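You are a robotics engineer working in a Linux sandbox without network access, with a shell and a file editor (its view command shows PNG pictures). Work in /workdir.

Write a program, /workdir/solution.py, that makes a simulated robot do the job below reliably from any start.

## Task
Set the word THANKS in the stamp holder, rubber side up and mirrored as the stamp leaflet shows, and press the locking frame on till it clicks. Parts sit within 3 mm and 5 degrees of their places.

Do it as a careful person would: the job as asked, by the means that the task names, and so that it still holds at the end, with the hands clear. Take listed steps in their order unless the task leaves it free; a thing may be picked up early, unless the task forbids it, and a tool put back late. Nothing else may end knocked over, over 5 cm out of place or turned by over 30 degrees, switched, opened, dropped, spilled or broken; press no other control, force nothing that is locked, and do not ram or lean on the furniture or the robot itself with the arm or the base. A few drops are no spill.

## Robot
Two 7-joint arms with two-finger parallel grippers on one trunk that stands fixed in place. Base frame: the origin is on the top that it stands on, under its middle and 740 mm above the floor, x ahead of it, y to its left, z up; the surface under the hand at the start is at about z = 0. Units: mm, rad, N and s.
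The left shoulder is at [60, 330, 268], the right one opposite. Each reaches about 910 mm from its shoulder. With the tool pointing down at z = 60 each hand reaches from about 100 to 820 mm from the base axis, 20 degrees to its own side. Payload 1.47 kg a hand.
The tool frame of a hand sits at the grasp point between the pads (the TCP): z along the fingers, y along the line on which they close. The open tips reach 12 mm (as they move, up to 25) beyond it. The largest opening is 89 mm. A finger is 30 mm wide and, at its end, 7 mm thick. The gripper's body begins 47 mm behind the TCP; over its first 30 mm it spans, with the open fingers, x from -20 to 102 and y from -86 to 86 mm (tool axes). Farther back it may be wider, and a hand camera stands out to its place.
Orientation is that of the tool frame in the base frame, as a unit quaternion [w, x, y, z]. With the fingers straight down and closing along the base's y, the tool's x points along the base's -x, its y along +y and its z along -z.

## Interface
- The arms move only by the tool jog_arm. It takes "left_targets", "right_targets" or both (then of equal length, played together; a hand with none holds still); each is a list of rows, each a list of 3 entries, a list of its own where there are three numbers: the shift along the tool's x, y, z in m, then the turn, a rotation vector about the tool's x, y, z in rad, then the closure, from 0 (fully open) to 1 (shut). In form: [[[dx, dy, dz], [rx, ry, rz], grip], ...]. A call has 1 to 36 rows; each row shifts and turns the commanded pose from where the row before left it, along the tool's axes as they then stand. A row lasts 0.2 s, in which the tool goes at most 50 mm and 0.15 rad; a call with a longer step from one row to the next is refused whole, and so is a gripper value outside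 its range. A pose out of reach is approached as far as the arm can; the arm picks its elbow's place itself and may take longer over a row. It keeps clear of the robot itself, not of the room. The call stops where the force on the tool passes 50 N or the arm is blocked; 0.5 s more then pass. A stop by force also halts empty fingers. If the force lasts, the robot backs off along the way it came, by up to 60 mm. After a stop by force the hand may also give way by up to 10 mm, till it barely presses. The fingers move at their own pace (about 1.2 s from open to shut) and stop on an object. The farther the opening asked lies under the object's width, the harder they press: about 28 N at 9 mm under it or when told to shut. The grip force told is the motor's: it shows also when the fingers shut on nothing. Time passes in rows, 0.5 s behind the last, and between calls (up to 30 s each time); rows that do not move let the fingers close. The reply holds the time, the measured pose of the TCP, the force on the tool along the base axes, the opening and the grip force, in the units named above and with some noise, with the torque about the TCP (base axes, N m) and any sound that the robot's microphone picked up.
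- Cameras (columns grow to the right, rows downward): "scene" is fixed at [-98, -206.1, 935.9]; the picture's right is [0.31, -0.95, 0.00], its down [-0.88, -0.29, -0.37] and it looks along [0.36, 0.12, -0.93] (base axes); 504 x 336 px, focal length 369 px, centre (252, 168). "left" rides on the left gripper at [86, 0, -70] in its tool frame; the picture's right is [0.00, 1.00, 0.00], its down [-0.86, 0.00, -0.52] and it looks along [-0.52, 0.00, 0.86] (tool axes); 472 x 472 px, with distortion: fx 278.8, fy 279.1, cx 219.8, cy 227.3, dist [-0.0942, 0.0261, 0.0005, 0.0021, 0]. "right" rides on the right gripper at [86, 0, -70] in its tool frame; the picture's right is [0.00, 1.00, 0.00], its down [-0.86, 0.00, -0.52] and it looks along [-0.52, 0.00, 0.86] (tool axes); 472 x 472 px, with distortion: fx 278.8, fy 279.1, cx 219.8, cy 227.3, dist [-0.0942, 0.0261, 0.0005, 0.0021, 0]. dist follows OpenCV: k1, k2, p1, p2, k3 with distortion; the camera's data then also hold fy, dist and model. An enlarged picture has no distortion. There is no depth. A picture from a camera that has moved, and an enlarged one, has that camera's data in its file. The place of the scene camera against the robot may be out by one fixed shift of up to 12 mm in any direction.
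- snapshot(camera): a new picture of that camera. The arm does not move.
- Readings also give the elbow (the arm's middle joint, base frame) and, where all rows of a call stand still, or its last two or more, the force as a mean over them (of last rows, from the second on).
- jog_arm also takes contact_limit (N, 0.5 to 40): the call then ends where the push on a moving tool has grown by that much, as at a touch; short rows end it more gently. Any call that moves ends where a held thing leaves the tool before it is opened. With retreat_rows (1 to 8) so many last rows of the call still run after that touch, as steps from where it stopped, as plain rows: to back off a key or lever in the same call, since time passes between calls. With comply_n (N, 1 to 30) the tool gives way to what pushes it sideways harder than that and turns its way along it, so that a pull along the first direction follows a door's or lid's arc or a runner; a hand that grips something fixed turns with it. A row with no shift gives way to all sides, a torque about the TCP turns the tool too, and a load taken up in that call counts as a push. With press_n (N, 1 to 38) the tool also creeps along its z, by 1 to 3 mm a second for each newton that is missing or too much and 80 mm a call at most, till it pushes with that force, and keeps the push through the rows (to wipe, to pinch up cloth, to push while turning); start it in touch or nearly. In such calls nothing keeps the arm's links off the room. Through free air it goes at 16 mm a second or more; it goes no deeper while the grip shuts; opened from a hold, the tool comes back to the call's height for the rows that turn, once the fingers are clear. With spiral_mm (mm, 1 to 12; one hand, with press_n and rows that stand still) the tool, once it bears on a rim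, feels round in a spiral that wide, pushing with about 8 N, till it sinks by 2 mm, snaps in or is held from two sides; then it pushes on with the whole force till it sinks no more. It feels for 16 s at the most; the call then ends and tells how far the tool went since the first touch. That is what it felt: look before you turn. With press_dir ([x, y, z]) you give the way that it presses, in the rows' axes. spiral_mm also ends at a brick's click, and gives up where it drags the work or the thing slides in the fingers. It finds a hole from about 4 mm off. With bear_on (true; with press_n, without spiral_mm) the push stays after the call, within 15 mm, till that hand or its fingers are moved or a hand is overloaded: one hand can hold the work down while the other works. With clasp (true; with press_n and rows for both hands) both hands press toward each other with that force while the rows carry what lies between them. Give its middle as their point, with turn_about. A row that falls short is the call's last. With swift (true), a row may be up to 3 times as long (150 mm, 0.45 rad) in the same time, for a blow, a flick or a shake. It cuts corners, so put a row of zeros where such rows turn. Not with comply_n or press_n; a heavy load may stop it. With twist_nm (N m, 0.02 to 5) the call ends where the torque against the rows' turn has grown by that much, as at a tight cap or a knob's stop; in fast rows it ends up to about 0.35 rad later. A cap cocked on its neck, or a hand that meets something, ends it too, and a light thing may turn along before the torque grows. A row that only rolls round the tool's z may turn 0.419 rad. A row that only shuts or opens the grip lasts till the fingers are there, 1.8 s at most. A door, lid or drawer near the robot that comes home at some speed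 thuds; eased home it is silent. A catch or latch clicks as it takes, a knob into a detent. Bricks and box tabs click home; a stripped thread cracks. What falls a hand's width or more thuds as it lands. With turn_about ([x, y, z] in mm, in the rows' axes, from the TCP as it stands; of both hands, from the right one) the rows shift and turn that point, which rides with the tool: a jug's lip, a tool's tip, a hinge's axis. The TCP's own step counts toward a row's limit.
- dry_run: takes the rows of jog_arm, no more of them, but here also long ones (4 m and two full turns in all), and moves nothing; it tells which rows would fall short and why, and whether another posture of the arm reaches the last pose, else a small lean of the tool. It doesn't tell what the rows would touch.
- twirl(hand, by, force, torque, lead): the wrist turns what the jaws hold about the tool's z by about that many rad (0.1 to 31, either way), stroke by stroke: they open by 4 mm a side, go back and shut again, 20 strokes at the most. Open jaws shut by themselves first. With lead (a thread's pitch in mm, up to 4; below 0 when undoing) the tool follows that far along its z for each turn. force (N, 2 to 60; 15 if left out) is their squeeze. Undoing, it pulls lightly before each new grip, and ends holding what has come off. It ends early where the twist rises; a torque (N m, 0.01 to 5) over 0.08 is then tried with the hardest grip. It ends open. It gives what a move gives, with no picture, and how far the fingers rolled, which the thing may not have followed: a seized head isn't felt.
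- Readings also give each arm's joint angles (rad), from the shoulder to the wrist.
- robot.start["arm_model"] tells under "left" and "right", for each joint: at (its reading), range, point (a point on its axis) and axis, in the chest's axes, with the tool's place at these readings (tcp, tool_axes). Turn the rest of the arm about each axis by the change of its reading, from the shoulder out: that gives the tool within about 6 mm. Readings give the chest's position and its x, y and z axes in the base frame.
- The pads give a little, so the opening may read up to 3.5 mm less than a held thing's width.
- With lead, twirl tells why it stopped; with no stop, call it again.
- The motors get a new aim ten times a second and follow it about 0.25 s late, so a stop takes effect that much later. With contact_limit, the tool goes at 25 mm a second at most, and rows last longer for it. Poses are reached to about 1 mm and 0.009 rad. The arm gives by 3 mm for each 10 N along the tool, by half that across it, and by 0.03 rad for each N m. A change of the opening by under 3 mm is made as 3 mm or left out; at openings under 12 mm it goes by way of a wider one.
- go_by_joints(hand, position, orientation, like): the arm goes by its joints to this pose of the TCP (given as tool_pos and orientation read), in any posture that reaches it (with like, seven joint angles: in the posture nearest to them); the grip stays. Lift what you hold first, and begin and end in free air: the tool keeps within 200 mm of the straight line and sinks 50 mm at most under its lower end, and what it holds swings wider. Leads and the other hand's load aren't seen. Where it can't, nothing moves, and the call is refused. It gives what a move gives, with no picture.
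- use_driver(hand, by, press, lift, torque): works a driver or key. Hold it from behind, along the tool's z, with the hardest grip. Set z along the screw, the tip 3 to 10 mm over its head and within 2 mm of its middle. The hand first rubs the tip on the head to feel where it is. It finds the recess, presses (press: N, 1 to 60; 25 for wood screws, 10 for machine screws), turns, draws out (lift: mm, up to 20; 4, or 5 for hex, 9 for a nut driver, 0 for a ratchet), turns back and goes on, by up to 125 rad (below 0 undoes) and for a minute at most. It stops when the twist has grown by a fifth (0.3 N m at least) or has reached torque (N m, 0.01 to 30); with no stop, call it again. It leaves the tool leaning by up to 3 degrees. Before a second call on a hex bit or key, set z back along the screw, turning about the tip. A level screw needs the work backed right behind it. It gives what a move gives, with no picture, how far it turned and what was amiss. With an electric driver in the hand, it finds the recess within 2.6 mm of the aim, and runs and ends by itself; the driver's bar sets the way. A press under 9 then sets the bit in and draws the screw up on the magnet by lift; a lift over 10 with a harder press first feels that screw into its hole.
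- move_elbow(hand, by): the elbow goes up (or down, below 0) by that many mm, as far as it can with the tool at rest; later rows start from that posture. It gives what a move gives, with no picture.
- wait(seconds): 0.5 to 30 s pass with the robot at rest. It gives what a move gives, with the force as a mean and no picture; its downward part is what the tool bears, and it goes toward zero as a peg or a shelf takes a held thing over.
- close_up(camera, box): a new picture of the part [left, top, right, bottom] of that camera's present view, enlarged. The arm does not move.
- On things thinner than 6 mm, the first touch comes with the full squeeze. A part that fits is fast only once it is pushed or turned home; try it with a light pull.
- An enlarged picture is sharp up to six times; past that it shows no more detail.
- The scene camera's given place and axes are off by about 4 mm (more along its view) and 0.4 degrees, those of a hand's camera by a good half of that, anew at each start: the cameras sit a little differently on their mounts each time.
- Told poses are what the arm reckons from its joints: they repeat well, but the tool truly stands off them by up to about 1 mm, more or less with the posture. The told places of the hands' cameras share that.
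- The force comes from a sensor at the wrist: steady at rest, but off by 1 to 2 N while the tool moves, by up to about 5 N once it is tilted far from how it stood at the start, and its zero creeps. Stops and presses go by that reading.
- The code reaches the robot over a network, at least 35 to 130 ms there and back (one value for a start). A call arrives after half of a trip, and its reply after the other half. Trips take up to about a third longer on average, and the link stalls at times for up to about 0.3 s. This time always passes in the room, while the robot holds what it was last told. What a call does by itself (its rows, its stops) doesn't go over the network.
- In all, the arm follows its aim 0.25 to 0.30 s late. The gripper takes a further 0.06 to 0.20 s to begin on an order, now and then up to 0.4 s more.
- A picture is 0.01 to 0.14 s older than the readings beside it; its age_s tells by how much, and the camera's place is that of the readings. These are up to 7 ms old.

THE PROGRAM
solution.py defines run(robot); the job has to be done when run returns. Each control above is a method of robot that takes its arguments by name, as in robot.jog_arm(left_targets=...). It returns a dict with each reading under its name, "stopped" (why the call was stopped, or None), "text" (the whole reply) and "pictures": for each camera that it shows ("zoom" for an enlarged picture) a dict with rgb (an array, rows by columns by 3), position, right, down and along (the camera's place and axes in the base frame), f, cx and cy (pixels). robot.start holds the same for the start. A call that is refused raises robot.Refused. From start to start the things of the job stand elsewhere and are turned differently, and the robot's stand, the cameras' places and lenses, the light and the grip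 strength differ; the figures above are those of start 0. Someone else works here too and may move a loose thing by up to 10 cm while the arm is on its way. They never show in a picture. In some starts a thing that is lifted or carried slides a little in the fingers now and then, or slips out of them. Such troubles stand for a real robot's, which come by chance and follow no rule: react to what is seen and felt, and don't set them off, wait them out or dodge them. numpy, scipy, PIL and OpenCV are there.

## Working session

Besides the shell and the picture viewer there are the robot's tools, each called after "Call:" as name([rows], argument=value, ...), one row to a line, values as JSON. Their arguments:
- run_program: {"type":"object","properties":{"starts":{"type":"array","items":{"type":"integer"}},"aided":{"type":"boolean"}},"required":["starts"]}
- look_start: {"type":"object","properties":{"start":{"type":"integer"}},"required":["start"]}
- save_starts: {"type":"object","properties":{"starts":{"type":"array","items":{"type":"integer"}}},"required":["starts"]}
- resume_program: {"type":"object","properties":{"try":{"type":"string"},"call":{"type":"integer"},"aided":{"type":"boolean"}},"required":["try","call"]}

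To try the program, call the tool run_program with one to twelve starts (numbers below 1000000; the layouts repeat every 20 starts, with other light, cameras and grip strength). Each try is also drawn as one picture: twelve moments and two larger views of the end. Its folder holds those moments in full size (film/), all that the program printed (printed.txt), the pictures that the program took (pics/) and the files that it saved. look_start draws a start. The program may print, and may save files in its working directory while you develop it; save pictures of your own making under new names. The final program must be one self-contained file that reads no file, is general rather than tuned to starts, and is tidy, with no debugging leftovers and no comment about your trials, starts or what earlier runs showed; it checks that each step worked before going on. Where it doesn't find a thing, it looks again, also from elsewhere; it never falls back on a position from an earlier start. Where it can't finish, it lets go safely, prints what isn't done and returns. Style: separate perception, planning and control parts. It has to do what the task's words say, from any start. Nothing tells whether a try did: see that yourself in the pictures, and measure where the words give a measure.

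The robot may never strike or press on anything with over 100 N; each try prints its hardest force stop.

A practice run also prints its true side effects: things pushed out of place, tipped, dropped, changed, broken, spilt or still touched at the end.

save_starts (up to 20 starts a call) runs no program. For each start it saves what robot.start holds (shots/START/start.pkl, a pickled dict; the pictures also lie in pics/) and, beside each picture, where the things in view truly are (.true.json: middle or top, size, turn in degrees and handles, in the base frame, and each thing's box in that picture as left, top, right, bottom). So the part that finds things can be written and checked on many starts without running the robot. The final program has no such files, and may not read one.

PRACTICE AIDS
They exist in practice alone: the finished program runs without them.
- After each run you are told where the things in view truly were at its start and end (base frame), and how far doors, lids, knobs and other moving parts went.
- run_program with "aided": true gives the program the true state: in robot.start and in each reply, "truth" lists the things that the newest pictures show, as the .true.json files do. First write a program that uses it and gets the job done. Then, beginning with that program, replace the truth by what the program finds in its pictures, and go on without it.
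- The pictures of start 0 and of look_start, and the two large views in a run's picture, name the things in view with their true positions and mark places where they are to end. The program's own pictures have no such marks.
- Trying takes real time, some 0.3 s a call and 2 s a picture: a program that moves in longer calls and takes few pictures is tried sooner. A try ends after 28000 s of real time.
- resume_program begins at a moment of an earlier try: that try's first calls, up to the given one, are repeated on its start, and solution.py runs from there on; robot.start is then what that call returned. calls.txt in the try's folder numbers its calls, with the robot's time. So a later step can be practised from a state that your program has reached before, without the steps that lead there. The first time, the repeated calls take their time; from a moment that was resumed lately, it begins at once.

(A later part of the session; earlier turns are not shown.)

```bash
cd /workdir; cat dev/src/p3_find.py
```

```text
def tones(rgb):
    """Lightness and two colour differences, in which a colour cast is a mere offset."""
    red, green, blue = np.moveaxis(np.log(np.asarray(rgb, np.float32) + 6), -1, 0)
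    return np.stack([0.15 * (red + green + blue), red - green, (red + green - 2 * blue) * 0.577], -1)


class Pattern:
    """What something flat looks like from above, drawn in its own frame."""

    def __init__(self, half, step, colour):
        self.step = step
        self.half = np.round(np.divide(half, step)).astype(int)
        self.fine = np.full((*(8 * (2 * self.half[::-1] + 1)), 3), colour, np.uint8)

    def spot(self, point):
        return tuple(np.round(8 * (np.divide(point, self.step) + self.half + 0.5) - 0.5).astype(int).tolist())

    def patch(self, half, colour, middle=(0, 0)):
        cv2.rectangle(self.fine, self.spot(np.subtract(middle, half)), self.spot(np.add(middle, half)), colour, -1)
        return self

    def strokes(self, lines, width, colour):
        for line in lines:
            spots = np.array([self.spot(point) for point in line])
            cv2.polylines(self.fine, [spots], False, colour, round(8 * width / self.step))
        return self

    def search(self, view, centre, radius, yaws, look=tones, allowed=None):
        """The best match for each yaw on the level of the centre, as (score, pose), the best first."""
        drawn = look(cv2.GaussianBlur(cv2.resize(self.fine, None, fx=1 / 8, fy=1 / 8, interpolation=cv2.INTER_AREA),
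                                      (0, 0), 0.6))
        image = look(cv2.GaussianBlur(view.rgb, (0, 0), max(0.5, 0.5 * self.step * view.scale(centre))))
        margin = int(radius / self.step)
        reach, ticks = self.half + margin, np.arange(-margin, margin + 1) * self.step
        places, results = np.stack(np.meshgrid(ticks, ticks, [0.0]), -1)[:, :, 0], []
        for yaw in yaws:
            frame = level_pose(*centre, yaw)
            scores = cv2.matchTemplate(view.flattened(image, frame, reach, self.step), drawn, cv2.TM_CCOEFF_NORMED)
            if allowed:
                scores *= allowed(apply(frame, places))
            _, score, _, (column, row) = cv2.minMaxLoc(np.nan_to_num(scores))
            results.append((score, frame @ pose(at=places[row, column])))
        return sorted(results, key=lambda result: -result[0])


def holder_pattern(seated):
    pattern = Pattern(np.add(HOLDER_HALF, 9), 2, MAT_COLOUR).patch(HOLDER_HALF, WOOD_COLOUR)
    for index, letter in enumerate(WORD):
        pattern.patch(POCKET_HALF, HEAD_COLOUR if letter in seated else POCKET_COLOUR, (pocket_x(index), 0))
    return pattern


def frame_pattern(half_width, half_window):
    pattern = Pattern((FRAME_HALF[0] + 9, half_width + 9), 2, MAT_COLOUR)
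    return pattern.patch((FRAME_HALF[0], half_width), PAPER_COLOUR).patch((FRAME_WINDOW[0], half_window), MAT_COLOUR)


def make_patterns():
    mat_half = (BOARD_HALF[0] - RAIL_WIDTH, BOARD_HALF[1])
    patterns = {
        BOARD: Pattern(np.add(mat_half, 16), 4, TABLE_COLOUR).patch(mat_half, MAT_COLOUR),
        FRAME: frame_pattern(FRAME_HALF[1], FRAME_WINDOW[1]),
        LEAFLET: Pattern((LEAFLET_HALF_WIDTH + 30, 18), 3, TABLE_COLOUR)
        .patch((LEAFLET_HALF_WIDTH, 20), PAPER_COLOUR, (0, 20)),
    }
    for letter, lines in STROKES.items():
        patterns[letter] = (Pattern(PEG_BODY, 0.5, (100,) * 3).patch(PEG_PAD, PAPER_COLOUR)
                            .strokes(lines, STROKE_WIDTH, (55,) * 3))
    return patterns


PATTERNS = make_patterns()
# The frame seen squarely, and at a slant.
FRAME_PATTERNS = [PATTERNS[FRAME], frame_pattern(16, 4)]


def find_board(view, centre):
    """The board's pose, with its y pointing away from the robot."""
    score, at = PATTERNS[BOARD].search(view, (*centre, MAT_TOP), 260, np.arange(-126, -53, 3) * DEG)[0]
    if score < 0.3:
        return None
    return fit_pose([view], BOARD, shifted(at, -Z * MAT_TOP), reaches=(8, 5, 3)).pose


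def white_balance(view, board):
    """The gains that give the mat its own colour."""
    grid = np.stack(np.meshgrid(np.arange(-190, 191, 8), np.arange(-100, 101, 8), [MAT_TOP]), -1).reshape(-1, 3)
    points = apply(board, grid)
    return MAT_COLOUR / np.median(sample(view.smooth, view.project(points[view.shows(points)])[None])[0], axis=0)


def yellowness(rgb):
    return tones(rgb)[..., 1:] @ np.float32([-1, 1])


def find_leaflet(view, board):
    yaws = heading(board[:3, 0]) + np.arange(-20, 21) * DEG
    centre = apply(board, (0, BOARD_HALF[1] + 90, 0))
    score, at = PATTERNS[LEAFLET].search(view, centre, 190, yaws, look=yellowness)[0]
    return at if score > 0.4 else None


def find_bar(view, pattern, height, board):
    """The holder's or the frame's rough pose on the mat, from a view of the whole board; or None."""
    score, at = pattern.search(view, (*board[:2, 3], MAT_TOP + height), 220, np.arange(-180, 0, 4) * DEG)[0]
    note('bar', height, score, at[:3, 3])  # DEV
    return shifted(at, -Z * height) if score > 0.35 else None


def track(views, shape, last, blockers=(), freedom=ON_LEVEL, enough=0.92):
    """The fit of something that lies within some millimetres of a pose."""
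    best = fit_pose(views, shape, last, freedom, (1.5, 0.8, 0.5), blockers=blockers)
    for nudge in sorted(itertools.product(range(-9, 10, 3), (-4, 0, 4), [0]), key=np.linalg.norm):
        if best.support > enough or best.count == 0:
            break
        fit = fit_pose(views, shape, last @ pose(at=nudge), freedom, (4, 2.5, 1.5, 0.8, 0.5), blockers=blockers)
        best = max(best, fit, key=lambda option: option.support)
    return best


def paint_map(view, letter, slack=1.0):
    """How much each pixel looks like the paint of a letter's peg, from 0 to 1."""
    hue, leeway, pale, full = PAINTS[letter]
    _, a, b = np.moveaxis(tones(view.smooth), -1, 0)
    off = np.abs(wrap(np.arctan2(b, a) - hue * DEG)) / (slack * leeway * DEG)
    saturation = np.hypot(a, b) * np.interp(view.smooth[..., 1], (168, 192), (1, 1.8))  # highlights are washed out
    bright = np.clip((view.smooth.max(-1) - 20) / 15, 0, 1)
    return np.clip(3 - 3 * off, 0, 1) * np.clip((saturation - pale) / (full - pale), 0, 1) * bright


def paint_spots(view, letter, level, allowed, count=8):
    """Places on a level where a view shows a peg's paint, as (amount, point), the likeliest first."""
    size = 9 * view.scale(view.on_level(view.size / 2, level))
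    amount = cv2.GaussianBlur(paint_map(view, letter).astype(np.float32), (0, 0), size)
    peaks = np.argwhere((amount >= cv2.dilate(amount, np.ones((int(2 * size) | 1,) * 2))) & (amount > 0.015))
    points = view.on_level(peaks[:, ::-1], level)
    keep = view.shows(points, 0) & allowed(points)
    return sorted(zip(amount[tuple(peaks.T)][keep], points[keep]), key=lambda spot: -spot[0])[:count]


def resting(axes, point, level):
    """A peg turned in a given way that rests on a level, with its middle over a point."""
    at = pose(axes, np.r_[point[:2], 0] - axes @ PEG_MIDDLE)
    return shifted(at, Z * (level - lowest_of(at)))


def lowest_of(peg):
    return apply(peg, PEG_CORNERS)[:, 2].min()


def middle_of(peg):
    return apply(peg, PEG_MIDDLE)


def stands(peg):
    return peg[2, 2] > np.cos(12 * DEG)


UPRIGHT, ON_SIDE, ON_HEAD = np.eye(3), turn(Y * np.pi / 2), turn(X * np.pi)
ON_SHOULDER = turn(X * (np.pi / 2 + np.arctan((PEG_FOOT[1] - PEG_BODY[1]) / (PEG_BODY_TOP - PEG_SHOULDER))))
RESTS = (UPRIGHT, ON_SIDE, ON_SHOULDER, ON_HEAD)
SURE_PEG = 0.68  # the support from which a peg's fit leaves no doubt
LEANING = [turn(Y * tilt * DEG) @ turn(Z * roll * DEG) for tilt in range(15, 166, 15) for roll in (0, 45, 90, 135)]


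def grey(rgb):
    return np.float32(rgb).min(-1)


def shows_letter(view, peg):
    return unit(apply(inverse(peg), view.eye) - Z * PEG_HEIGHT)[2] > 0.35


def turned_round(view, letter, peg):
    """Whether a view shows a peg's letter half a turn from where its pose has it."""
    if letter in SAME_UPSIDE_DOWN or not shows_letter(view, peg):
        return False
    as_posed, turned = (fit_pose([view], LETTERS[letter], at, NEARLY_FIXED, (0.6, 0.4)).support
                        for at in (peg, peg @ HALF_TURN))
    return turned > as_posed + 0.08


def standing_guesses(view, letter, near, levels):
    """Poses of a standing peg whose letter matches the view."""
    yaws = np.arange(0, 180 if letter in SAME_UPSIDE_DOWN else 360, 8) * DEG
    guesses = []
    for level in levels:
        centre = view.on_level(view.project(near + Z * 10), level + PEG_PAD_TOP + 0.7)
        score, at = PATTERNS[letter].search(view, centre, 26, yaws, look=grey)[0]
        if score > 0.45:
            guesses.append(shifted(at, -Z * (PEG_PAD_TOP + 0.7)))
    return guesses


def edge_guesses(view, near, rests, levels):
    """Poses of a peg that rests near a point, by how well its edges match those of the view, the best first."""
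    scale = view.scale(near)
    blurred = cv2.GaussianBlur(view.rgb, (0, 0), 0.5 * scale)
    slope_x, slope_y = (cv2.Sobel(blurred, cv2.CV_32F, *order, scale=scale / 8) for order in ((1, 0), (0, 1)))
    spots = view.project(near) + 1.5 * scale * np.array(list(itertools.product(range(-11, 12), repeat=2)))
    guesses = []
    for level, rest, yaw in itertools.product(levels, rests, np.arange(0, 360, 9) * DEG):
        at = resting(turn(Z * yaw) @ rest, near, level)
        points, directions, _ = (part[::3] for part in PEG.edges_seen(apply(inverse(at), view.eye)))
        pixels = view.project(apply(at, points))
        along = np.float32(unit(view.project(apply(at, points + directions)) - pixels))
        placed = spots[:, None] + pixels - view.project(middle_of(at))
        across = sample(slope_x, placed) * along[:, 1:] - sample(slope_y, placed) * along[:, :1]
        scores = np.minimum(np.linalg.norm(across, axis=-1), 18).mean(1)
        middle = view.on_level(spots[scores.argmax()], middle_of(at)[2])
        guesses.append((scores.max(), resting(at[:3, :3], middle, level)))
    return [at for _, at in sorted(guesses, key=lambda guess: -guess[0])]


class Blob:
    """The pixels of a peg near a point: those more like its paint than like anything around it."""

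    def __init__(self, view, letter, near):
        self.view, self.near, self.shrink = view, near, max(1, int(view.scale(near) / 1.5))
        size = view.size // self.shrink

        def small(image):
            return cv2.resize(image, tuple(size), interpolation=cv2.INTER_AREA)

        paint, colour = small(paint_map(view, letter)), tones(small(view.smooth))[..., 1:]
        pixels = np.stack(np.meshgrid(*(np.arange(n) for n in size)), -1) * self.shrink
        offset = (pixels - view.project(near)) / view.scale(near)
        away, sector = np.linalg.norm(offset, axis=-1), np.round(np.arctan2(offset[..., 1], offset[..., 0]) * 1.5)
        seed, rim = (paint > 0.5) & (away < 28), (paint < 0.1) & (away > 28) & (away < 42)
        similar = [other for other in WORD if 0 < abs(PAINTS[other][0] - PAINTS[letter][0]) < 30]
        self.lead = paint - sum(small(paint_map(view, other)) for other in similar)
        self.mask = np.zeros_like(seed)
        if seed.sum() >= 20 and rim.any():
            around = [np.median(colour[rim & (sector == k)], axis=0) for k in np.unique(sector[rim])]
            unlike_around = np.linalg.norm(colour[..., None, :] - around, axis=-1).min(-1)
            alike = np.linalg.norm(colour - np.median(colour[seed], axis=0), axis=-1) < 1.3 * unlike_around
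            alike |= small(paint_map(view, letter, slack=2.2)) > 0.8
            labels = cv2.connectedComponents(cv2.morphologyEx(np.uint8(alike), cv2.MORPH_OPEN, np.ones((3, 3))))[1]
            votes = np.bincount(labels[seed], minlength=2)[1:]
            self.mask = (labels == 1 + votes.argmax()) & votes.any()

    def outline(self, at, with_pad):
        """A peg in a pose as the view would show it, with or without its pad, whose grey may pass for paint."""
        image = np.zeros(self.mask.shape, np.uint8)
        foot, body, pad, _ = PEG.boxes
        shows_pad = apply(inverse(at), self.view.eye)[2] > PEG_PAD_TOP
        for box, value in [(foot, 1), (body, 1)] + [(pad, int(with_pad))] * int(shows_pad):
            corners = (self.view.project(apply(at, box.corners())) + 0.5) / self.shrink - 0.5
            cv2.fillConvexPoly(image, cv2.convexHull(np.round(16 * corners).astype(np.int32)), value, shift=4)
        return image > 0

    def overlap(self, at, pads=(False, True)):
        outlines = [self.outline(at, with_pad) for with_pad in pads]
        return max((outline & self.mask).sum() / max((outline | self.mask).sum(), 1) for outline in outlines)

    def bears_paint(self, at):
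        """Whether the view shows the peg's own paint where it is in this pose, rather than none or a similar one."""
        inside = self.outline(at, False)
        return self.lead[inside].sum() > 0.08 * inside.sum()

    def centre_of(self, mask):
        moments = cv2.moments(np.uint8(mask))
        return (np.array([moments['m10'], moments['m01']]) / max(moments['m00'], 1) + 0.5) * self.shrink - 0.5

    def guesses(self, rests, levels):
        """The poses that best match the blob, two for each way to rest and each level, the best first."""
        guesses, centre = [], self.centre_of(self.mask)
        for level, rest in itertools.product(levels if self.mask.any() else (), rests):
            middle = self.view.on_level(centre, middle_of(resting(rest, self.near, level))[2])
            options = []
            for yaw, with_pad in itertools.product(np.arange(0, 360, 10) * DEG, (False, True)):
                at = resting(turn(Z * yaw) @ rest, middle, level)
                if shows_letter(self.view, at) or not with_pad:
                    at = shifted(at, middle - self.view.on_level(self.centre_of(self.outline(at, with_pad)), middle[2]))
                    options.append((self.overlap(at, [with_pad]), yaw, at))
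            options.sort(key=lambda option: -option[0])
            best = options[0]
            guesses += [best, next(option for option in options if abs(wrap(option[1] - best[1])) > 60 * DEG)]
        return [at for score, _, at in sorted(guesses, key=lambda guess: -guess[0]) if score > 0.5]


def find_peg(view, letter, near, scene, last=None):
    """The fit of a letter's peg near a point, whether it stands, lies or leans on something; or None.

    Its support is cut down where the paint does not bear the edges out.
    """
    levels, blockers, blob = scene.levels_near(near), scene.blockers([letter]), Blob(view, letter, near)
    options = []

    def consider(guesses, freedom, reaches, handicap=0.0):
        for at in guesses:
            shape = LETTERED[letter] if shows_letter(view, at) else PEG
            fit = fit_pose([view], shape, at, freedom, reaches, blockers=blockers)
            if turned_round(view, letter, fit.pose):
                fit = fit_pose([view], shape, fit.pose @ HALF_TURN, freedom, reaches, blockers=blockers)
            aloft = scene.peg_gap(fit.pose)
            if fit.support > (0.4 if aloft > -18 else 0.75) and fit.count > 40 and blob.bears_paint(fit.pose):
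                options.append((fit.support + blob.overlap(fit.pose) - 0.02 * min(abs(aloft), 15) - handicap, fit))

    def by_edges(rests, heights):
        guesses = edge_guesses(view, near, rests, heights) if blob.lead.max() > 0.9 and blob.mask.any() else []
        return list(filter(blob.bears_paint, guesses[:50]))[:14]

    def best_rating():
        return max((rating for rating, _ in options), default=0.0)

    def best_support():
        return max((fit.support for _, fit in options), default=0.0)

    standing = standing_guesses(view, letter, near, levels)
    consider(standing, ON_LEVEL, (1.5, 0.8, 0.5))
    if last is not None:
        nudged = [shifted(last, (x, y, 0)) for x in (-2, 0, 2) for y in (-2, 0, 2)]
        consider(nudged, ON_LEVEL, (2, 1.2, 0.6))
        if scene.is_propped(last):
            consider(nudged, ANY_WAY, (2, 1.2, 0.8, 0.5))
    if best_support() < 0.7:
        consider(blob.guesses(RESTS, levels), ON_LEVEL, (3, 2, 1.2, 0.6))
    if best_support() < 0.7:
        consider(by_edges(RESTS, levels), ON_LEVEL, (2, 1.2, 0.6))
    if best_rating() < 1.45 and best_support() < 0.82 and len(levels) > 1:
        consider(standing + blob.guesses(LEANING, [np.mean(levels)])[:24], ANY_WAY, (3, 2, 1.2, 0.8, 0.5), 0.15)
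    if best_support() < 0.7:
        consider(by_edges(LEANING, [np.mean(levels)]), ANY_WAY, (2, 1.2, 0.8, 0.5), 0.15)
    note('  peg', letter, [(round(r, 2), round(f.support, 2), int(np.degrees(np.arccos(min(1, f.pose[2, 2]))))) for r, f in sorted(options, key=lambda o: -o[0])[:3]])  # DEV
    rating, fit = max(options, key=lambda option: option[0], default=(0.0, None))
    if rating > 0.95 or fit and fit.support > SURE_PEG and scene.peg_gap(fit.pose) > -6:
        return Fit(fit.pose, min(fit.support, rating - 0.45), fit.count)
    return None


def is_seated(view, letter, scene):
    """Whether a view shows a letter's peg at the bottom of its pocket and the right way round."""
    at, blockers = scene.holder @ seat(letter), scene.blockers([letter, BOARD])
    fit = fit_pose([view], LETTERED[letter], at, (1, 1, 4, 0.05, 0.05, 0.05), (1.5, 1, 0.6, 0.4), blockers=blockers)
    head = pose(at=Z * PEG_HEIGHT)
    note('seated?', letter, apply(inverse(at @ head) @ fit.pose @ head, (0, 0, 0)), round(fit.support, 2))  # DEV
    in_place = is_near(fit.pose @ head, at @ head, 2.2, 8)
    return fit.support > 0.68 and in_place and not turned_round(view, letter, fit.pose)


def lies_flat(frame):
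    return abs(frame[2, 2]) > np.cos(4 * DEG) and apply(frame, FRAME_MIDDLE)[2] < MAT_TOP + FRAME_HEIGHT


def levelled(frame):
    """The frame turned level about the middle of its plate."""
    at = level_pose(*apply(frame, FRAME_MIDDLE), heading(frame[:3, 0])) @ pose(at=-FRAME_MIDDLE)
    return at if frame[2, 2] > 0 else at @ FRAME_OVER


def face_up(frame):
    """A pose with the frame's plate in the same place, and with its z upward."""
    return frame if frame[2, 2] > 0 else frame @ FRAME_OVER


def frame_guesses(view, seen):
    """Poses of a tilted or level frame that would show in a view about where a level one was seen."""
    spots = view.project(apply(seen, [(0, aside, 0) for aside in range(-18, 19, 6)]))
    middles = [middle for height in range(4, 61, 8) for middle in view.on_level(spots, height)]
    tilts = [seen[:3, :3] @ turn(Y * pitch * DEG) @ turn(X * roll * DEG)
             for pitch in range(-10, 11, 5) for roll in range(-90, 90, 10)]
    return np.array([pose(tilt, middle - tilt @ FRAME_MIDDLE) for middle in middles for tilt in tilts])


def whiteness(rgb):
    """High for the frame's plastic, and alike for the mat, the wood and the table."""
    return np.maximum(3 * grey(rgb) - 2 * np.float32(rgb).max(-1), 60)


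def find_fallen_frame(views, centre, scene):
    """The fit of the frame, which may lie either way up or lean on something, seen from several sides; or None."""
    def before_leaflet(points):
        return apply(inverse(scene.leaflet), points)[..., 1] < -15

    def lightness(view, guesses, offsets):
        points = np.array([(x, y, FRAME_MIDDLE[2], 1) for x in range(-60, 61, 12) for y in offsets])
        return whiteness(sample(view.smooth, view.project((guesses @ points.T).transpose(0, 2, 1)[..., :3]))).mean(1)

    def rating(fit):
        return fit.support - 0.03 * min(abs(scene.frame_gap(fit.pose)), 10)

    def fitted(guess):
        return fit_pose(views, FRAME, guess, ANY_WAY, (6, 4, 2.5, 1.5, 1), blockers=blockers)

    likely, yaws, blockers = [], np.arange(-180, 0, 3) * DEG, scene.blockers([FRAME])
    for view, pattern in itertools.product(views, FRAME_PATTERNS):
        _, seen = pattern.search(view, (*centre[:2], MAT_TOP + 18), 200, yaws, whiteness, before_leaflet)[0]
        guesses = frame_guesses(view, seen)
        contrast = sum(lightness(other, guesses, (-20, -13, 13, 20)) - lightness(other, guesses, (-30, 0, 30))
                       for other in views)
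        likely += [(contrast[index], guesses[index]) for index in np.argsort(-contrast)[:4]]
    fits = [fitted(guess) for _, guess in sorted(likely, key=lambda pair: -pair[0])[:14]]
    rough = max(fits, key=rating).pose
    fits += [fitted(rough @ pose(at=X * along)) for along in (-14, -7, 7, 14)]
    best = max(fits + [Fit(fit.pose @ FRAME_OVER, fit.support, fit.count) for fit in fits], key=rating)
    if abs(best.pose[2, 2]) > np.cos(7 * DEG):
        level = fit_pose(views, FRAME, levelled(best.pose), ROUGHLY_LEVEL, blockers=blockers)
        best = level if rating(level) > rating(best) - 0.08 else best
    note('fallen', [(round(f.support, 2), f.count) for f in fits[:6]], apply(best.pose, FRAME_MIDDLE), best.pose[:3, 2], round(rating(best), 2), scene.frame_gap(best.pose))  # DEV
    if rating(best) < 0.55 or best.count < 300:
        return None
    sunk = max(0.0, -scene.frame_gap(best.pose)) if lies_flat(best.pose) else 0.0
    return Fit(shifted(best.pose, Z * sunk), best.support, best.count)


def find_held(views, shape, tool, part_in_tool, blockers):
    """The fit of a part between the fingers, which may have slid along them or swung about their line."""
    def slid(along_x, along_z, swing, across=0.0):
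        return tool @ pose(turn(Y * swing), (along_x, across, 20 + along_z)) @ pose(at=(0, 0, -20)) @ part_in_tool

    def promise(at):
        matches = match_edges(views[0], shape, at, 0.8, blockers)
        return np.minimum(matches.strength, 2 * EDGE_CLEAR).sum() / (len(matches.points) + 20)

    def fitted(at):
        return fit_pose(views, shape, at, (3, 0.7, 3, 0.01, 0.1, 0.01), (0.9, 0.6, 0.4, 0.3), tool[:3, :3], blockers)

    def rating(fit):
        distance, angle = gap(fit.pose, tool @ part_in_tool)
        return fit.support * fit.count / (fit.count + 10) - 0.01 * min(distance + 20 * angle, 6)

    nudges = [(0, 0, 0), (0, 0, 0, 0.6), (0, 0, 0, -0.6), (0.6, 0.5, 0), (-0.6, -0.5, 0), (0, 0, 0.04), (0, 0, -0.04)]
    fits = [fitted(slid(*nudge)) for nudge in nudges]
    if max(fit.support for fit in fits) < (0.68 if shape is FRAME else 0.86):
        swings = (0, -0.1, 0.1, -0.25, 0.25, -0.45, 0.45)
        slides = itertools.product(np.arange(-6, 7, 1.5), np.arange(-3, 10, 1.5), swings)
        fits += [fitted(at) for at in sorted((slid(*slide) for slide in slides), key=promise, reverse=True)[:16]]
    for _ in range(2):
        best = max(fits, key=rating).pose
        fits += [fitted(best @ inverse(tool @ part_in_tool) @ slid(*nudge)) for nudge in nudges[1:]]
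    return max(fits, key=rating)
```

```bash
cd /workdir; cat dev/src/p1_base.py dev/src/p4_scene.py
```

```text
"""Set THANKS in the stamp holder, mirrored as the leaflet shows, and click the locking frame on.

Parts of the program: geometry, the kit, perception, planning, control, the job.
Lengths are in mm, angles in rad, poses are 4 x 4 matrices in the base frame.
"""
import collections
import functools
import heapq
import itertools
import math
import re
from dataclasses import dataclass

import cv2
import numpy as np
from scipy.optimize import least_squares
from scipy.spatial.transform import Rotation

# ======================================================================================
# Geometry
# ======================================================================================

X, Y, Z = np.eye(3)
DEG = np.pi / 180


def turn(vector):
    """The rotation matrix of a rotation vector."""
    x, y, z = map(float, vector)
    angle = math.sqrt(x * x + y * y + z * z) + 1e-12
    a, b = math.sin(angle) / angle, 2 * (math.sin(angle / 2) / angle) ** 2
    return np.array([[1 - b * (y * y + z * z), b * x * y - a * z, b * x * z + a * y],
                     [b * x * y + a * z, 1 - b * (x * x + z * z), b * y * z - a * x],
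                     [b * x * z - a * y, b * y * z + a * x, 1 - b * (x * x + y * y)]])


def turn_vector(matrix):
    """The rotation vector of a rotation matrix or a pose."""
    axis = np.array([matrix[2, 1] - matrix[1, 2], matrix[0, 2] - matrix[2, 0], matrix[1, 0] - matrix[0, 1]]) / 2
    sine, cosine = math.hypot(*axis) + 1e-12, (matrix[0, 0] + matrix[1, 1] + matrix[2, 2] - 1) / 2
    return axis * math.atan2(sine, cosine) / sine if cosine > -0.9 else Rotation.from_matrix(matrix[:3, :3]).as_rotvec()


def pose(axes=None, at=(0, 0, 0)):
    result = np.eye(4)
    if axes is not None:
        result[:3, :3] = axes
    result[:3, 3] = at
    return result


def level_pose(x, y, z, yaw):
    return pose(turn(Z * yaw), (x, y, z))


def shifted(start, shift):
    return pose(start[:3, :3], start[:3, 3] + shift)


def inverse(a):
    return pose(a[:3, :3].T, -a[:3, :3].T @ a[:3, 3])


def apply(a, points):
    return np.asarray(points, float) @ a[:3, :3].T + a[:3, 3]


def unit(vector):
    return vector / (np.linalg.norm(vector, axis=-1, keepdims=True) + 1e-12)


def wrap(angle):
    return (angle + np.pi) % (2 * np.pi) - np.pi


def heading(vector):
    return float(np.arctan2(vector[1], vector[0]))


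def angle_between(a, b):
    return float(np.arccos(np.clip(unit(a) @ unit(b), -1, 1)))


def blend(a, b, share):
    return pose(a[:3, :3] @ turn(share * turn_vector(inverse(a) @ b)), a[:3, 3] + share * (b[:3, 3] - a[:3, 3]))


def gap(a, b):
    """Distance and angle between two poses."""
    return math.dist(a[:3, 3], b[:3, 3]), math.acos(min(1.0, max(-1.0, (np.vdot(a[:3, :3], b[:3, :3]) - 1) / 2)))


def is_near(a, b, distance, degrees):
    apart, angle = gap(a, b)
    return apart < distance and angle < degrees * DEG


class Box:
    """A cuboid, given by two corners in a frame of its own."""

    SIGNS = np.array(list(itertools.product((-1, 1), repeat=3)))

    def __init__(self, low, high, frame=None):
        low, high = np.array(low, float), np.array(high, float)
        self.half = np.abs(high - low) / 2
        self.pose = (np.eye(4) if frame is None else frame) @ pose(at=(low + high) / 2)

    def placed(self, frame, grown=0.0):
        return Box(-self.half - grown, self.half + grown, frame @ self.pose)

    def distance(self, points):
        excess = np.abs(apply(inverse(self.pose), points)) - self.half
        return np.linalg.norm(np.maximum(excess, 0), axis=-1) + np.minimum(excess.max(-1), 0)

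    def hides(self, points, eye):
        """Whether the box lies between the eye and each point."""
        local = inverse(self.pose)
        start = apply(local, points)
        way = apply(local, eye) - start
        way[np.abs(way) < 1e-9] = 1e-9
        a, b = (-self.half - start) / way, (self.half - start) / way
        enter, leave = np.minimum(a, b).max(-1), np.maximum(a, b).min(-1)
        return (enter < leave) & (leave > 0) & (enter < 1)

    def corners(self):
        return apply(self.pose, self.SIGNS * self.half)

    def skin(self, step):
        """Points on the surface, at most a step apart."""
        ticks = [np.linspace(-h, h, int(np.ceil(2 * h / step)) + 1) for h in self.half]
        grid = np.stack(np.meshgrid(*ticks), -1).reshape(-1, 3)
        return apply(self.pose, grid[(np.abs(grid) > self.half - 1e-6).any(1)])


class Shape:
    """A solid as boxes, and as the edges that a camera sees of it.

    Each edge point has a direction and the normals of the two faces that meet in it. It shows when
    the number of these faces that look at the eye lies in its range. With light_top, the first
    face is lighter than what lies beyond the edge. A real edge may lie off by the shape's play.
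    """

    RIDGE, OUTLINE, GROOVE = (1, 2), (1, 1), (2, 2)

    def __init__(self, step, light_top=False, play=0.2):
        self.step, self.light_top, self.play = step, light_top, play
        self.boxes = []
        self.table = np.zeros((0, 14))

    def line(self, start, end, face_a, face_b, shows):
        start, end = np.array(start, float), np.array(end, float)
        count = max(2, int(round(np.linalg.norm(end - start) / self.step)))
        points = start + np.outer((np.arange(count) + 0.5) / count, end - start)
        rest = np.r_[unit(end - start), face_a, face_b, shows]
        self.table = np.vstack([self.table, np.hstack([points, np.tile(rest, (count, 1))])])

    def ring(self, half, z, radius, face, shows, middle=(0, 0), sides=(X, -X, Y, -Y), outward=1):
        """The straight parts of a level rectangle with rounded corners."""
        half = np.r_[half, 0]
        for side in sides:
            along = np.cross(Z, side)
            centre = np.r_[middle, z] + side * half
            reach = along * (np.abs(along) @ half - radius - 0.3)
            self.line(centre - reach, centre + reach, face, outward * side, shows)

    def uprights(self, half, low, high, radius, middle=(0, 0)):
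        """The outlines of the four rounded upright corners of a prism."""
        for angle in (np.arange(12) + 0.5) * np.pi / 6:
            out, before, after = (turn(Z * (angle + d)) @ X for d in (0, -np.pi / 12, np.pi / 12))
            foot = np.r_[middle, 0] + np.sign(out) * (np.r_[half, 0] - radius) * (1, 1, 0) + radius * out
            self.line(foot + Z * (low + 0.5), foot + Z * (high - 0.5), before, after, self.OUTLINE)

    def block(self, half, low, high, middle=(0, 0)):
        self.boxes.append(Box(np.r_[np.subtract(middle, half), low], np.r_[np.add(middle, half), high]))

    def edges_seen(self, eye):
        """Points, directions and outward directions of the edges that show from an eye in the shape's frame."""
        return self._edges_seen(tuple(3 * np.round(eye / 3)))

    @functools.lru_cache(maxsize=512)
    def _edges_seen(self, eye):
        view = eye - self.table[:, :3]
        facing = sum(np.einsum('ij,ij->i', self.table[:, k:k + 3], view) > 0 for k in (6, 9))
        rows = self.table[(facing >= self.table[:, 12]) & (facing <= self.table[:, 13])]
        for box in self.boxes:
            rows = rows[~box.placed(np.eye(4), -0.45).hides(rows[:, :3], eye)]
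        return rows[:, :3], rows[:, 3:6], rows[:, 9:12]

    def solids(self, at, grown=0.0):
        return [box.placed(at, grown) for box in self.boxes]


# ======================================================================================
# The kit
# ======================================================================================
# Each part's frame lies in the middle of its underside, z up. A peg's letter has its top
# toward +y. The holder's x runs along the row toward the word's first letter.

WORD = 'THANKS'
BOARD_HALF, MAT_TOP, RAIL_WIDTH, RAIL_TOP = (220.0, 115.0), 10.0, 12.5, 28.0
PEG_FOOT, PEG_BODY, PEG_PAD, PEG_LETTER = (10.0, 12.0), (10.0, 9.0), (8.8, 7.8), (6.0, 6.6)
PEG_SHOULDER, PEG_BODY_TOP, PEG_PAD_TOP, PEG_HEIGHT = 11.6, 33.0, 34.2, 35.6
HOLDER_HALF, HOLDER_HEIGHT = (83.8, 23.0), 22.0
POCKET_HALF, POCKET_PITCH, POCKET_DEPTH = (10.3, 12.3), 23.1, 12.0
FRAME_HALF, FRAME_WINDOW = (88.0, 23.0), (68.3, 9.5)
FRAME_TAB, FRAME_HEIGHT = 10.0, 16.0
LEAFLET_HALF_WIDTH, LEAFLET_DEPTH, LEAFLET_HEIGHT, LEAFLET_LEAN = 210.0, 195.0, 265.0, 28 * DEG

MAT_COLOUR, WOOD_COLOUR, POCKET_COLOUR = (87, 105, 96), (165, 132, 93), (80, 63, 44)
PAPER_COLOUR, TABLE_COLOUR, HEAD_COLOUR = (195, 195, 195), (167, 155, 134), (135, 128, 125)
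# Each peg's paint: its hue, the leeway in hue, and the saturations between which a pixel comes to count.
PAINTS = {'T': (8, 25, 0.18, 0.30), 'H': (83, 12, 0.55, 0.75), 'A': (162, 39, 0.29, 0.41),
          'N': (-116, 20, 0.35, 0.50), 'K': (61, 12, 0.66, 0.80), 'S': (-53, 33, 0.24, 0.37)}

STROKE_WIDTH = 2.35
_S_HALF = [(-3.9, 3.9), (-2.2, 5.2), (0, 5.5), (2.4, 5.1), (3.8, 3.9), (4.15, 2.4), (3.2, 0.8), (0, 0)]
STROKES = {
    'T': [[(-5, 5.5), (5, 5.5)], [(0, 5.5), (0, -5.5)]],
    'H': [[(-4.5, -5.5), (-4.5, 5.5)], [(4.5, -5.5), (4.5, 5.5)], [(-4.5, 0), (4.5, 0)]],
    'A': [[(-5, -5.5), (0, 5.5), (5, -5.5)], [(-3.5, -2.4), (3.5, -2.4)]],
    'N': [[(-4.5, 5.5), (-4.5, -5.5), (4.5, 5.5), (4.5, -5.5)]],
    'K': [[(4, -5.5), (4, 5.5)], [(4, -1.1), (-4.5, 5.5)], [(1.2, 1.1), (-4.7, -5.5)]],
    'S': [_S_HALF, [(-x, -y) for x, y in _S_HALF]],
}
SAME_UPSIDE_DOWN = 'HNS'


def pocket_x(index):
    return (2.5 - index) * POCKET_PITCH


def seat(letter):
    """A letter's place in the holder's frame."""
    return pose(at=(pocket_x(WORD.index(letter)), 0, HOLDER_HEIGHT - POCKET_DEPTH))


def on_mat(part):
    return level_pose(*part[:2, 3], MAT_TOP, heading(part[:3, 0]))


def add_letter(shape, letter, at=np.eye(4)):
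    """The raised strokes on a peg's pad, with the edges that lie clear of the other strokes."""
    boxes, edges = [], Shape(shape.step)
    for stroke in STROKES[letter]:
        for start, end in zip(stroke, stroke[1:]):
            way = np.subtract(end, start)
            frame, length, half = at @ level_pose(*start, 0, heading(way)), np.linalg.norm(way), STROKE_WIDTH / 2
            boxes.append(Box((0, -half, PEG_PAD_TOP - 1), (length, half, PEG_HEIGHT + 1), frame))
            for side in (-1, 1):
                for z, shows in ((PEG_PAD_TOP, Shape.GROOVE), (PEG_HEIGHT, Shape.OUTLINE)):
                    ends = apply(frame, [(0, side * half, z), (length, side * half, z)])
                    edges.line(*ends, Z, side * frame[:3, 1], shows)
    clear = np.all([box.distance(edges.table[:, :3]) > -0.15 for box in boxes], axis=0)
    shape.table = np.vstack([shape.table, edges.table[clear]])
    shape.boxes += [Box(-box.half + Z, box.half - Z, box.pose) for box in boxes]
    return shape


def make_peg(letter=None):
    shape = Shape(1.0)
    shape.block(PEG_FOOT, 0, PEG_SHOULDER)
    shape.block(PEG_BODY, PEG_SHOULDER, PEG_BODY_TOP)
    shape.block(PEG_PAD, PEG_BODY_TOP, PEG_PAD_TOP)
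    if letter:
        add_letter(shape, letter)
    else:
        shape.block(PEG_LETTER, PEG_PAD_TOP, PEG_HEIGHT)
    shape.ring(PEG_FOOT, 0, 1.2, -Z, Shape.RIDGE)
    shape.ring(PEG_FOOT, PEG_SHOULDER, 1.2, Z, Shape.RIDGE, sides=(Y, -Y))
    shape.ring(PEG_BODY, PEG_SHOULDER, 1.2, Z, Shape.GROOVE, sides=(Y, -Y))
    shape.ring(PEG_BODY, PEG_BODY_TOP, 1.2, Z, Shape.RIDGE)
    shape.ring(PEG_PAD, PEG_BODY_TOP, 1.0, Z, Shape.GROOVE)
    shape.ring(PEG_PAD, PEG_PAD_TOP, 1.0, Z, Shape.RIDGE)
    shape.uprights(PEG_FOOT, 0, PEG_SHOULDER, 1.2)
    shape.uprights(PEG_BODY, PEG_SHOULDER, PEG_BODY_TOP, 1.2)
    return shape


def make_holder():
    shape = Shape(2.0, light_top=True)
    shape.block(HOLDER_HALF, 0, HOLDER_HEIGHT)
    shape.ring(HOLDER_HALF, HOLDER_HEIGHT, 3.0, Z, Shape.RIDGE)
    for index in range(len(WORD)):
        shape.ring(POCKET_HALF, HOLDER_HEIGHT, 0.5, Z, Shape.RIDGE, (pocket_x(index), 0), outward=-1)
    return shape


def make_row():
    """The heads of the pegs when all are seated, in the holder's frame."""
    shape, floor = Shape(1.5, play=0.45), HOLDER_HEIGHT - POCKET_DEPTH
    for index, letter in enumerate(WORD):
        middle = (pocket_x(index), 0)
        add_letter(shape, letter, seat(letter))
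        shape.block(PEG_BODY, HOLDER_HEIGHT, floor + PEG_BODY_TOP, middle)
        shape.block(PEG_PAD, floor + PEG_BODY_TOP, floor + PEG_PAD_TOP, middle)
        shape.ring(PEG_BODY, floor + PEG_BODY_TOP, 1.2, Z, Shape.RIDGE, middle)
        shape.ring(PEG_PAD, floor + PEG_BODY_TOP, 1.0, Z, Shape.GROOVE, middle)
        shape.ring(PEG_PAD, floor + PEG_PAD_TOP, 1.0, Z, Shape.RIDGE, middle)
    return shape


def make_frame():
    shape = Shape(2.0, light_top=True)
    rail = (FRAME_HALF[1] - FRAME_WINDOW[1]) / 2
    end = (FRAME_HALF[0] - FRAME_WINDOW[0]) / 2
    for sign in (-1, 1):
        shape.block((FRAME_HALF[0], rail), FRAME_TAB, FRAME_HEIGHT, (0, sign * (FRAME_HALF[1] - rail)))
        shape.block((end, FRAME_HALF[1]), FRAME_TAB, FRAME_HEIGHT, (sign * (FRAME_HALF[0] - end), 0))
        shape.block((1.8, 13), 0, FRAME_TAB, (sign * (FRAME_HALF[0] - 1.8), 0))
    for z, face in ((FRAME_HEIGHT, Z), (FRAME_TAB, -Z)):
        shape.ring(FRAME_HALF, z, 3.0, face, Shape.RIDGE)
        shape.ring(FRAME_WINDOW, z, 0.5, face, Shape.RIDGE, outward=-1)
    return shape


def make_board():
    shape = Shape(5.0)
    shape.block(BOARD_HALF, 0, MAT_TOP)
    mat_half = (BOARD_HALF[0] - RAIL_WIDTH, BOARD_HALF[1])
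    shape.ring(mat_half, MAT_TOP, 0, Z, Shape.RIDGE, sides=(Y, -Y))
    shape.ring(mat_half, MAT_TOP, 0, Z, Shape.GROOVE, sides=(X, -X), outward=-1)
    for sign in (-1, 1):
        half, middle = (RAIL_WIDTH / 2, BOARD_HALF[1]), (sign * (BOARD_HALF[0] - RAIL_WIDTH / 2), 0)
        shape.block(half, MAT_TOP, RAIL_TOP, middle)
        shape.ring(half, RAIL_TOP, 0, Z, Shape.RIDGE, middle, sides=(X, -X))
    return shape


def make_leaflet():
    """The leaflet on its stand; its frame lies in the middle of its lower edge, y away from the robot."""
    shape = Shape(5.0)
    half = LEAFLET_HALF_WIDTH + 80  # its ends are found only roughly
    for top in np.linspace(0, LEAFLET_HEIGHT, 19)[1:]:
        front = (top - LEAFLET_HEIGHT / 18) * np.tan(LEAFLET_LEAN)
        shape.boxes.append(Box((-half, front, 0), (half, LEAFLET_DEPTH, top)))
    return shape


PEG, HOLDER, ROW, FRAME = make_peg(), make_holder(), make_row(), make_frame()
BOARD, LEAFLET = make_board(), make_leaflet()
LETTERS = {letter: add_letter(Shape(0.7), letter) for letter in WORD}
LETTERED = {letter: make_peg(letter) for letter in WORD}
PEG_MIDDLE = np.array([0, 0, PEG_HEIGHT / 2])
PEG_CORNERS = np.vstack([box.corners() for box in PEG.boxes])
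SKIN_DEPTH = 1.5
PEG_SKIN = np.vstack([box.skin(6) for box in PEG.solids(np.eye(4), -SKIN_DEPTH)[:2]] + [Z * (PEG_HEIGHT - SKIN_DEPTH)])
FRAME_CORNERS = np.array([(x * FRAME_WINDOW[0], y * FRAME_WINDOW[1], FRAME_TAB) for x in (-1, 1) for y in (-1, 1)])
FRAME_SKIN = np.vstack([box.skin(6) for box in FRAME.solids(np.eye(4), -SKIN_DEPTH)])
FRAME_MIDDLE = Z * (FRAME_TAB + FRAME_HEIGHT) / 2
FRAME_OVER = pose(turn(X * np.pi), 2 * FRAME_MIDDLE)  # turns the frame over and leaves its plate in place
FRAME_SEAT = pose(at=(0, 0, HOLDER_HEIGHT - FRAME_TAB))
HALF_TURN = pose(turn(Z * np.pi))


class Scene:
    """What is known of the things on the table. A thing without a pose has to be looked for."""

    def __init__(self):
        self.board = self.leaflet = self.holder = self.frame = None
        self.loose = {}
        self.seated = set()

    def pegs(self):
        seated = {letter: self.holder @ seat(letter) for letter in self.seated if self.holder is not None}
        return {**self.loose, **seated}

    def parts(self, without=()):
        """Shapes and poses of the known things; those left out are named by their letter or their shape."""
        named = [(shape, shape, at) for shape, at in
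                 ((BOARD, self.board), (LEAFLET, self.leaflet), (HOLDER, self.holder), (FRAME, self.frame))]
        named += [(letter, PEG, at) for letter, at in self.pegs().items()]
        return [(shape, at) for name, shape, at in named if at is not None and name not in without]

    def solids(self, without=()):
        return [box for shape, at in self.parts(without) for box in shape.solids(at)]

    def blockers(self, without=()):
        """Boxes that hide edges from a camera, but not those of a thing that stands on them."""
        return [box for shape, at in self.parts([*without, LEAFLET])
                for box in shape.solids(at, 1.0 if shape is PEG else -0.5)]

    def levels_under(self, points):
        """The height of what lies under each point."""
        levels = np.zeros(len(points))
        for box in self.solids(without=[*WORD, LEAFLET]):
            inside = box.distance(np.c_[points[:, :2], np.full(len(points), box.pose[2, 3])]) < 0
            levels[inside] = np.maximum(levels[inside], box.pose[2, 3] + box.half[2])
        for letter in WORD * (self.holder is not None):
            floor = self.holder @ seat(letter)
            half, height = (PEG_BODY, PEG_PAD_TOP) if letter in self.seated else (POCKET_HALF, 0)
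            levels[(np.abs(apply(inverse(floor), points)[:, :2]) < half).all(1)] = floor[2, 3] + height
        return levels

    def levels_near(self, point):
        """The heights on which a peg seen at about this point may rest."""
        around = point + 7 * np.array([(x, y, 0) for x in range(-4, 5) for y in range(-4, 5)])
        return sorted(set(np.round(self.levels_under(around))))

    def peg_gap(self, peg):
        """The gap from a peg in a pose to what lies under it; below 0 where they overlap."""
        points = apply(peg, PEG_SKIN)
        return (points[:, 2] - self.levels_under(points)).min() - SKIN_DEPTH

    def is_propped(self, peg):
        """Whether a peg leans on something, rather than standing or lying flat."""
        lean = min(abs(angle_between(peg[:3, 2], Z) - np.arccos(rest[2, 2])) for rest in RESTS)
        return lean > 0.5 * DEG or abs(self.peg_gap(peg)) > 1

    def frame_gap(self, frame):
        """The least gap from the frame in a pose to the table and what stands on it; below 0 where they overlap."""
        points = apply(frame, FRAME_SKIN)
        gaps = [box.distance(points).min() for box in self.solids([FRAME])]
        return min(points[:, 2].min(), *gaps) - SKIN_DEPTH

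    def frame_hides_holder(self):
        """Whether the frame lies on top of the holder or the word, rather than down around the pegs."""
        if self.frame is None or self.holder is None or self.frame_height() <= 6:
            return False
        middle = apply(inverse(self.holder) @ self.frame, FRAME_MIDDLE)
        return bool((np.abs(middle[:2]) < np.add(HOLDER_HALF, 12)).all())

    def frame_height(self):
        """How far the frame lies above its seat on the holder; infinite unless it is down around the pegs."""
        if self.frame is None or self.holder is None:
            return np.inf
        corners = FRAME_CORNERS * np.where(self.frame[:3, 0] @ self.holder[:3, 0] < 0, (-1, -1, 1), 1)
        off = apply(inverse(self.holder @ FRAME_SEAT) @ self.frame, corners) - FRAME_CORNERS
        return off[:, 2].mean() if np.abs(off[:, :2]).max() < 3 and off[:, 2].max() < 12 else np.inf
```

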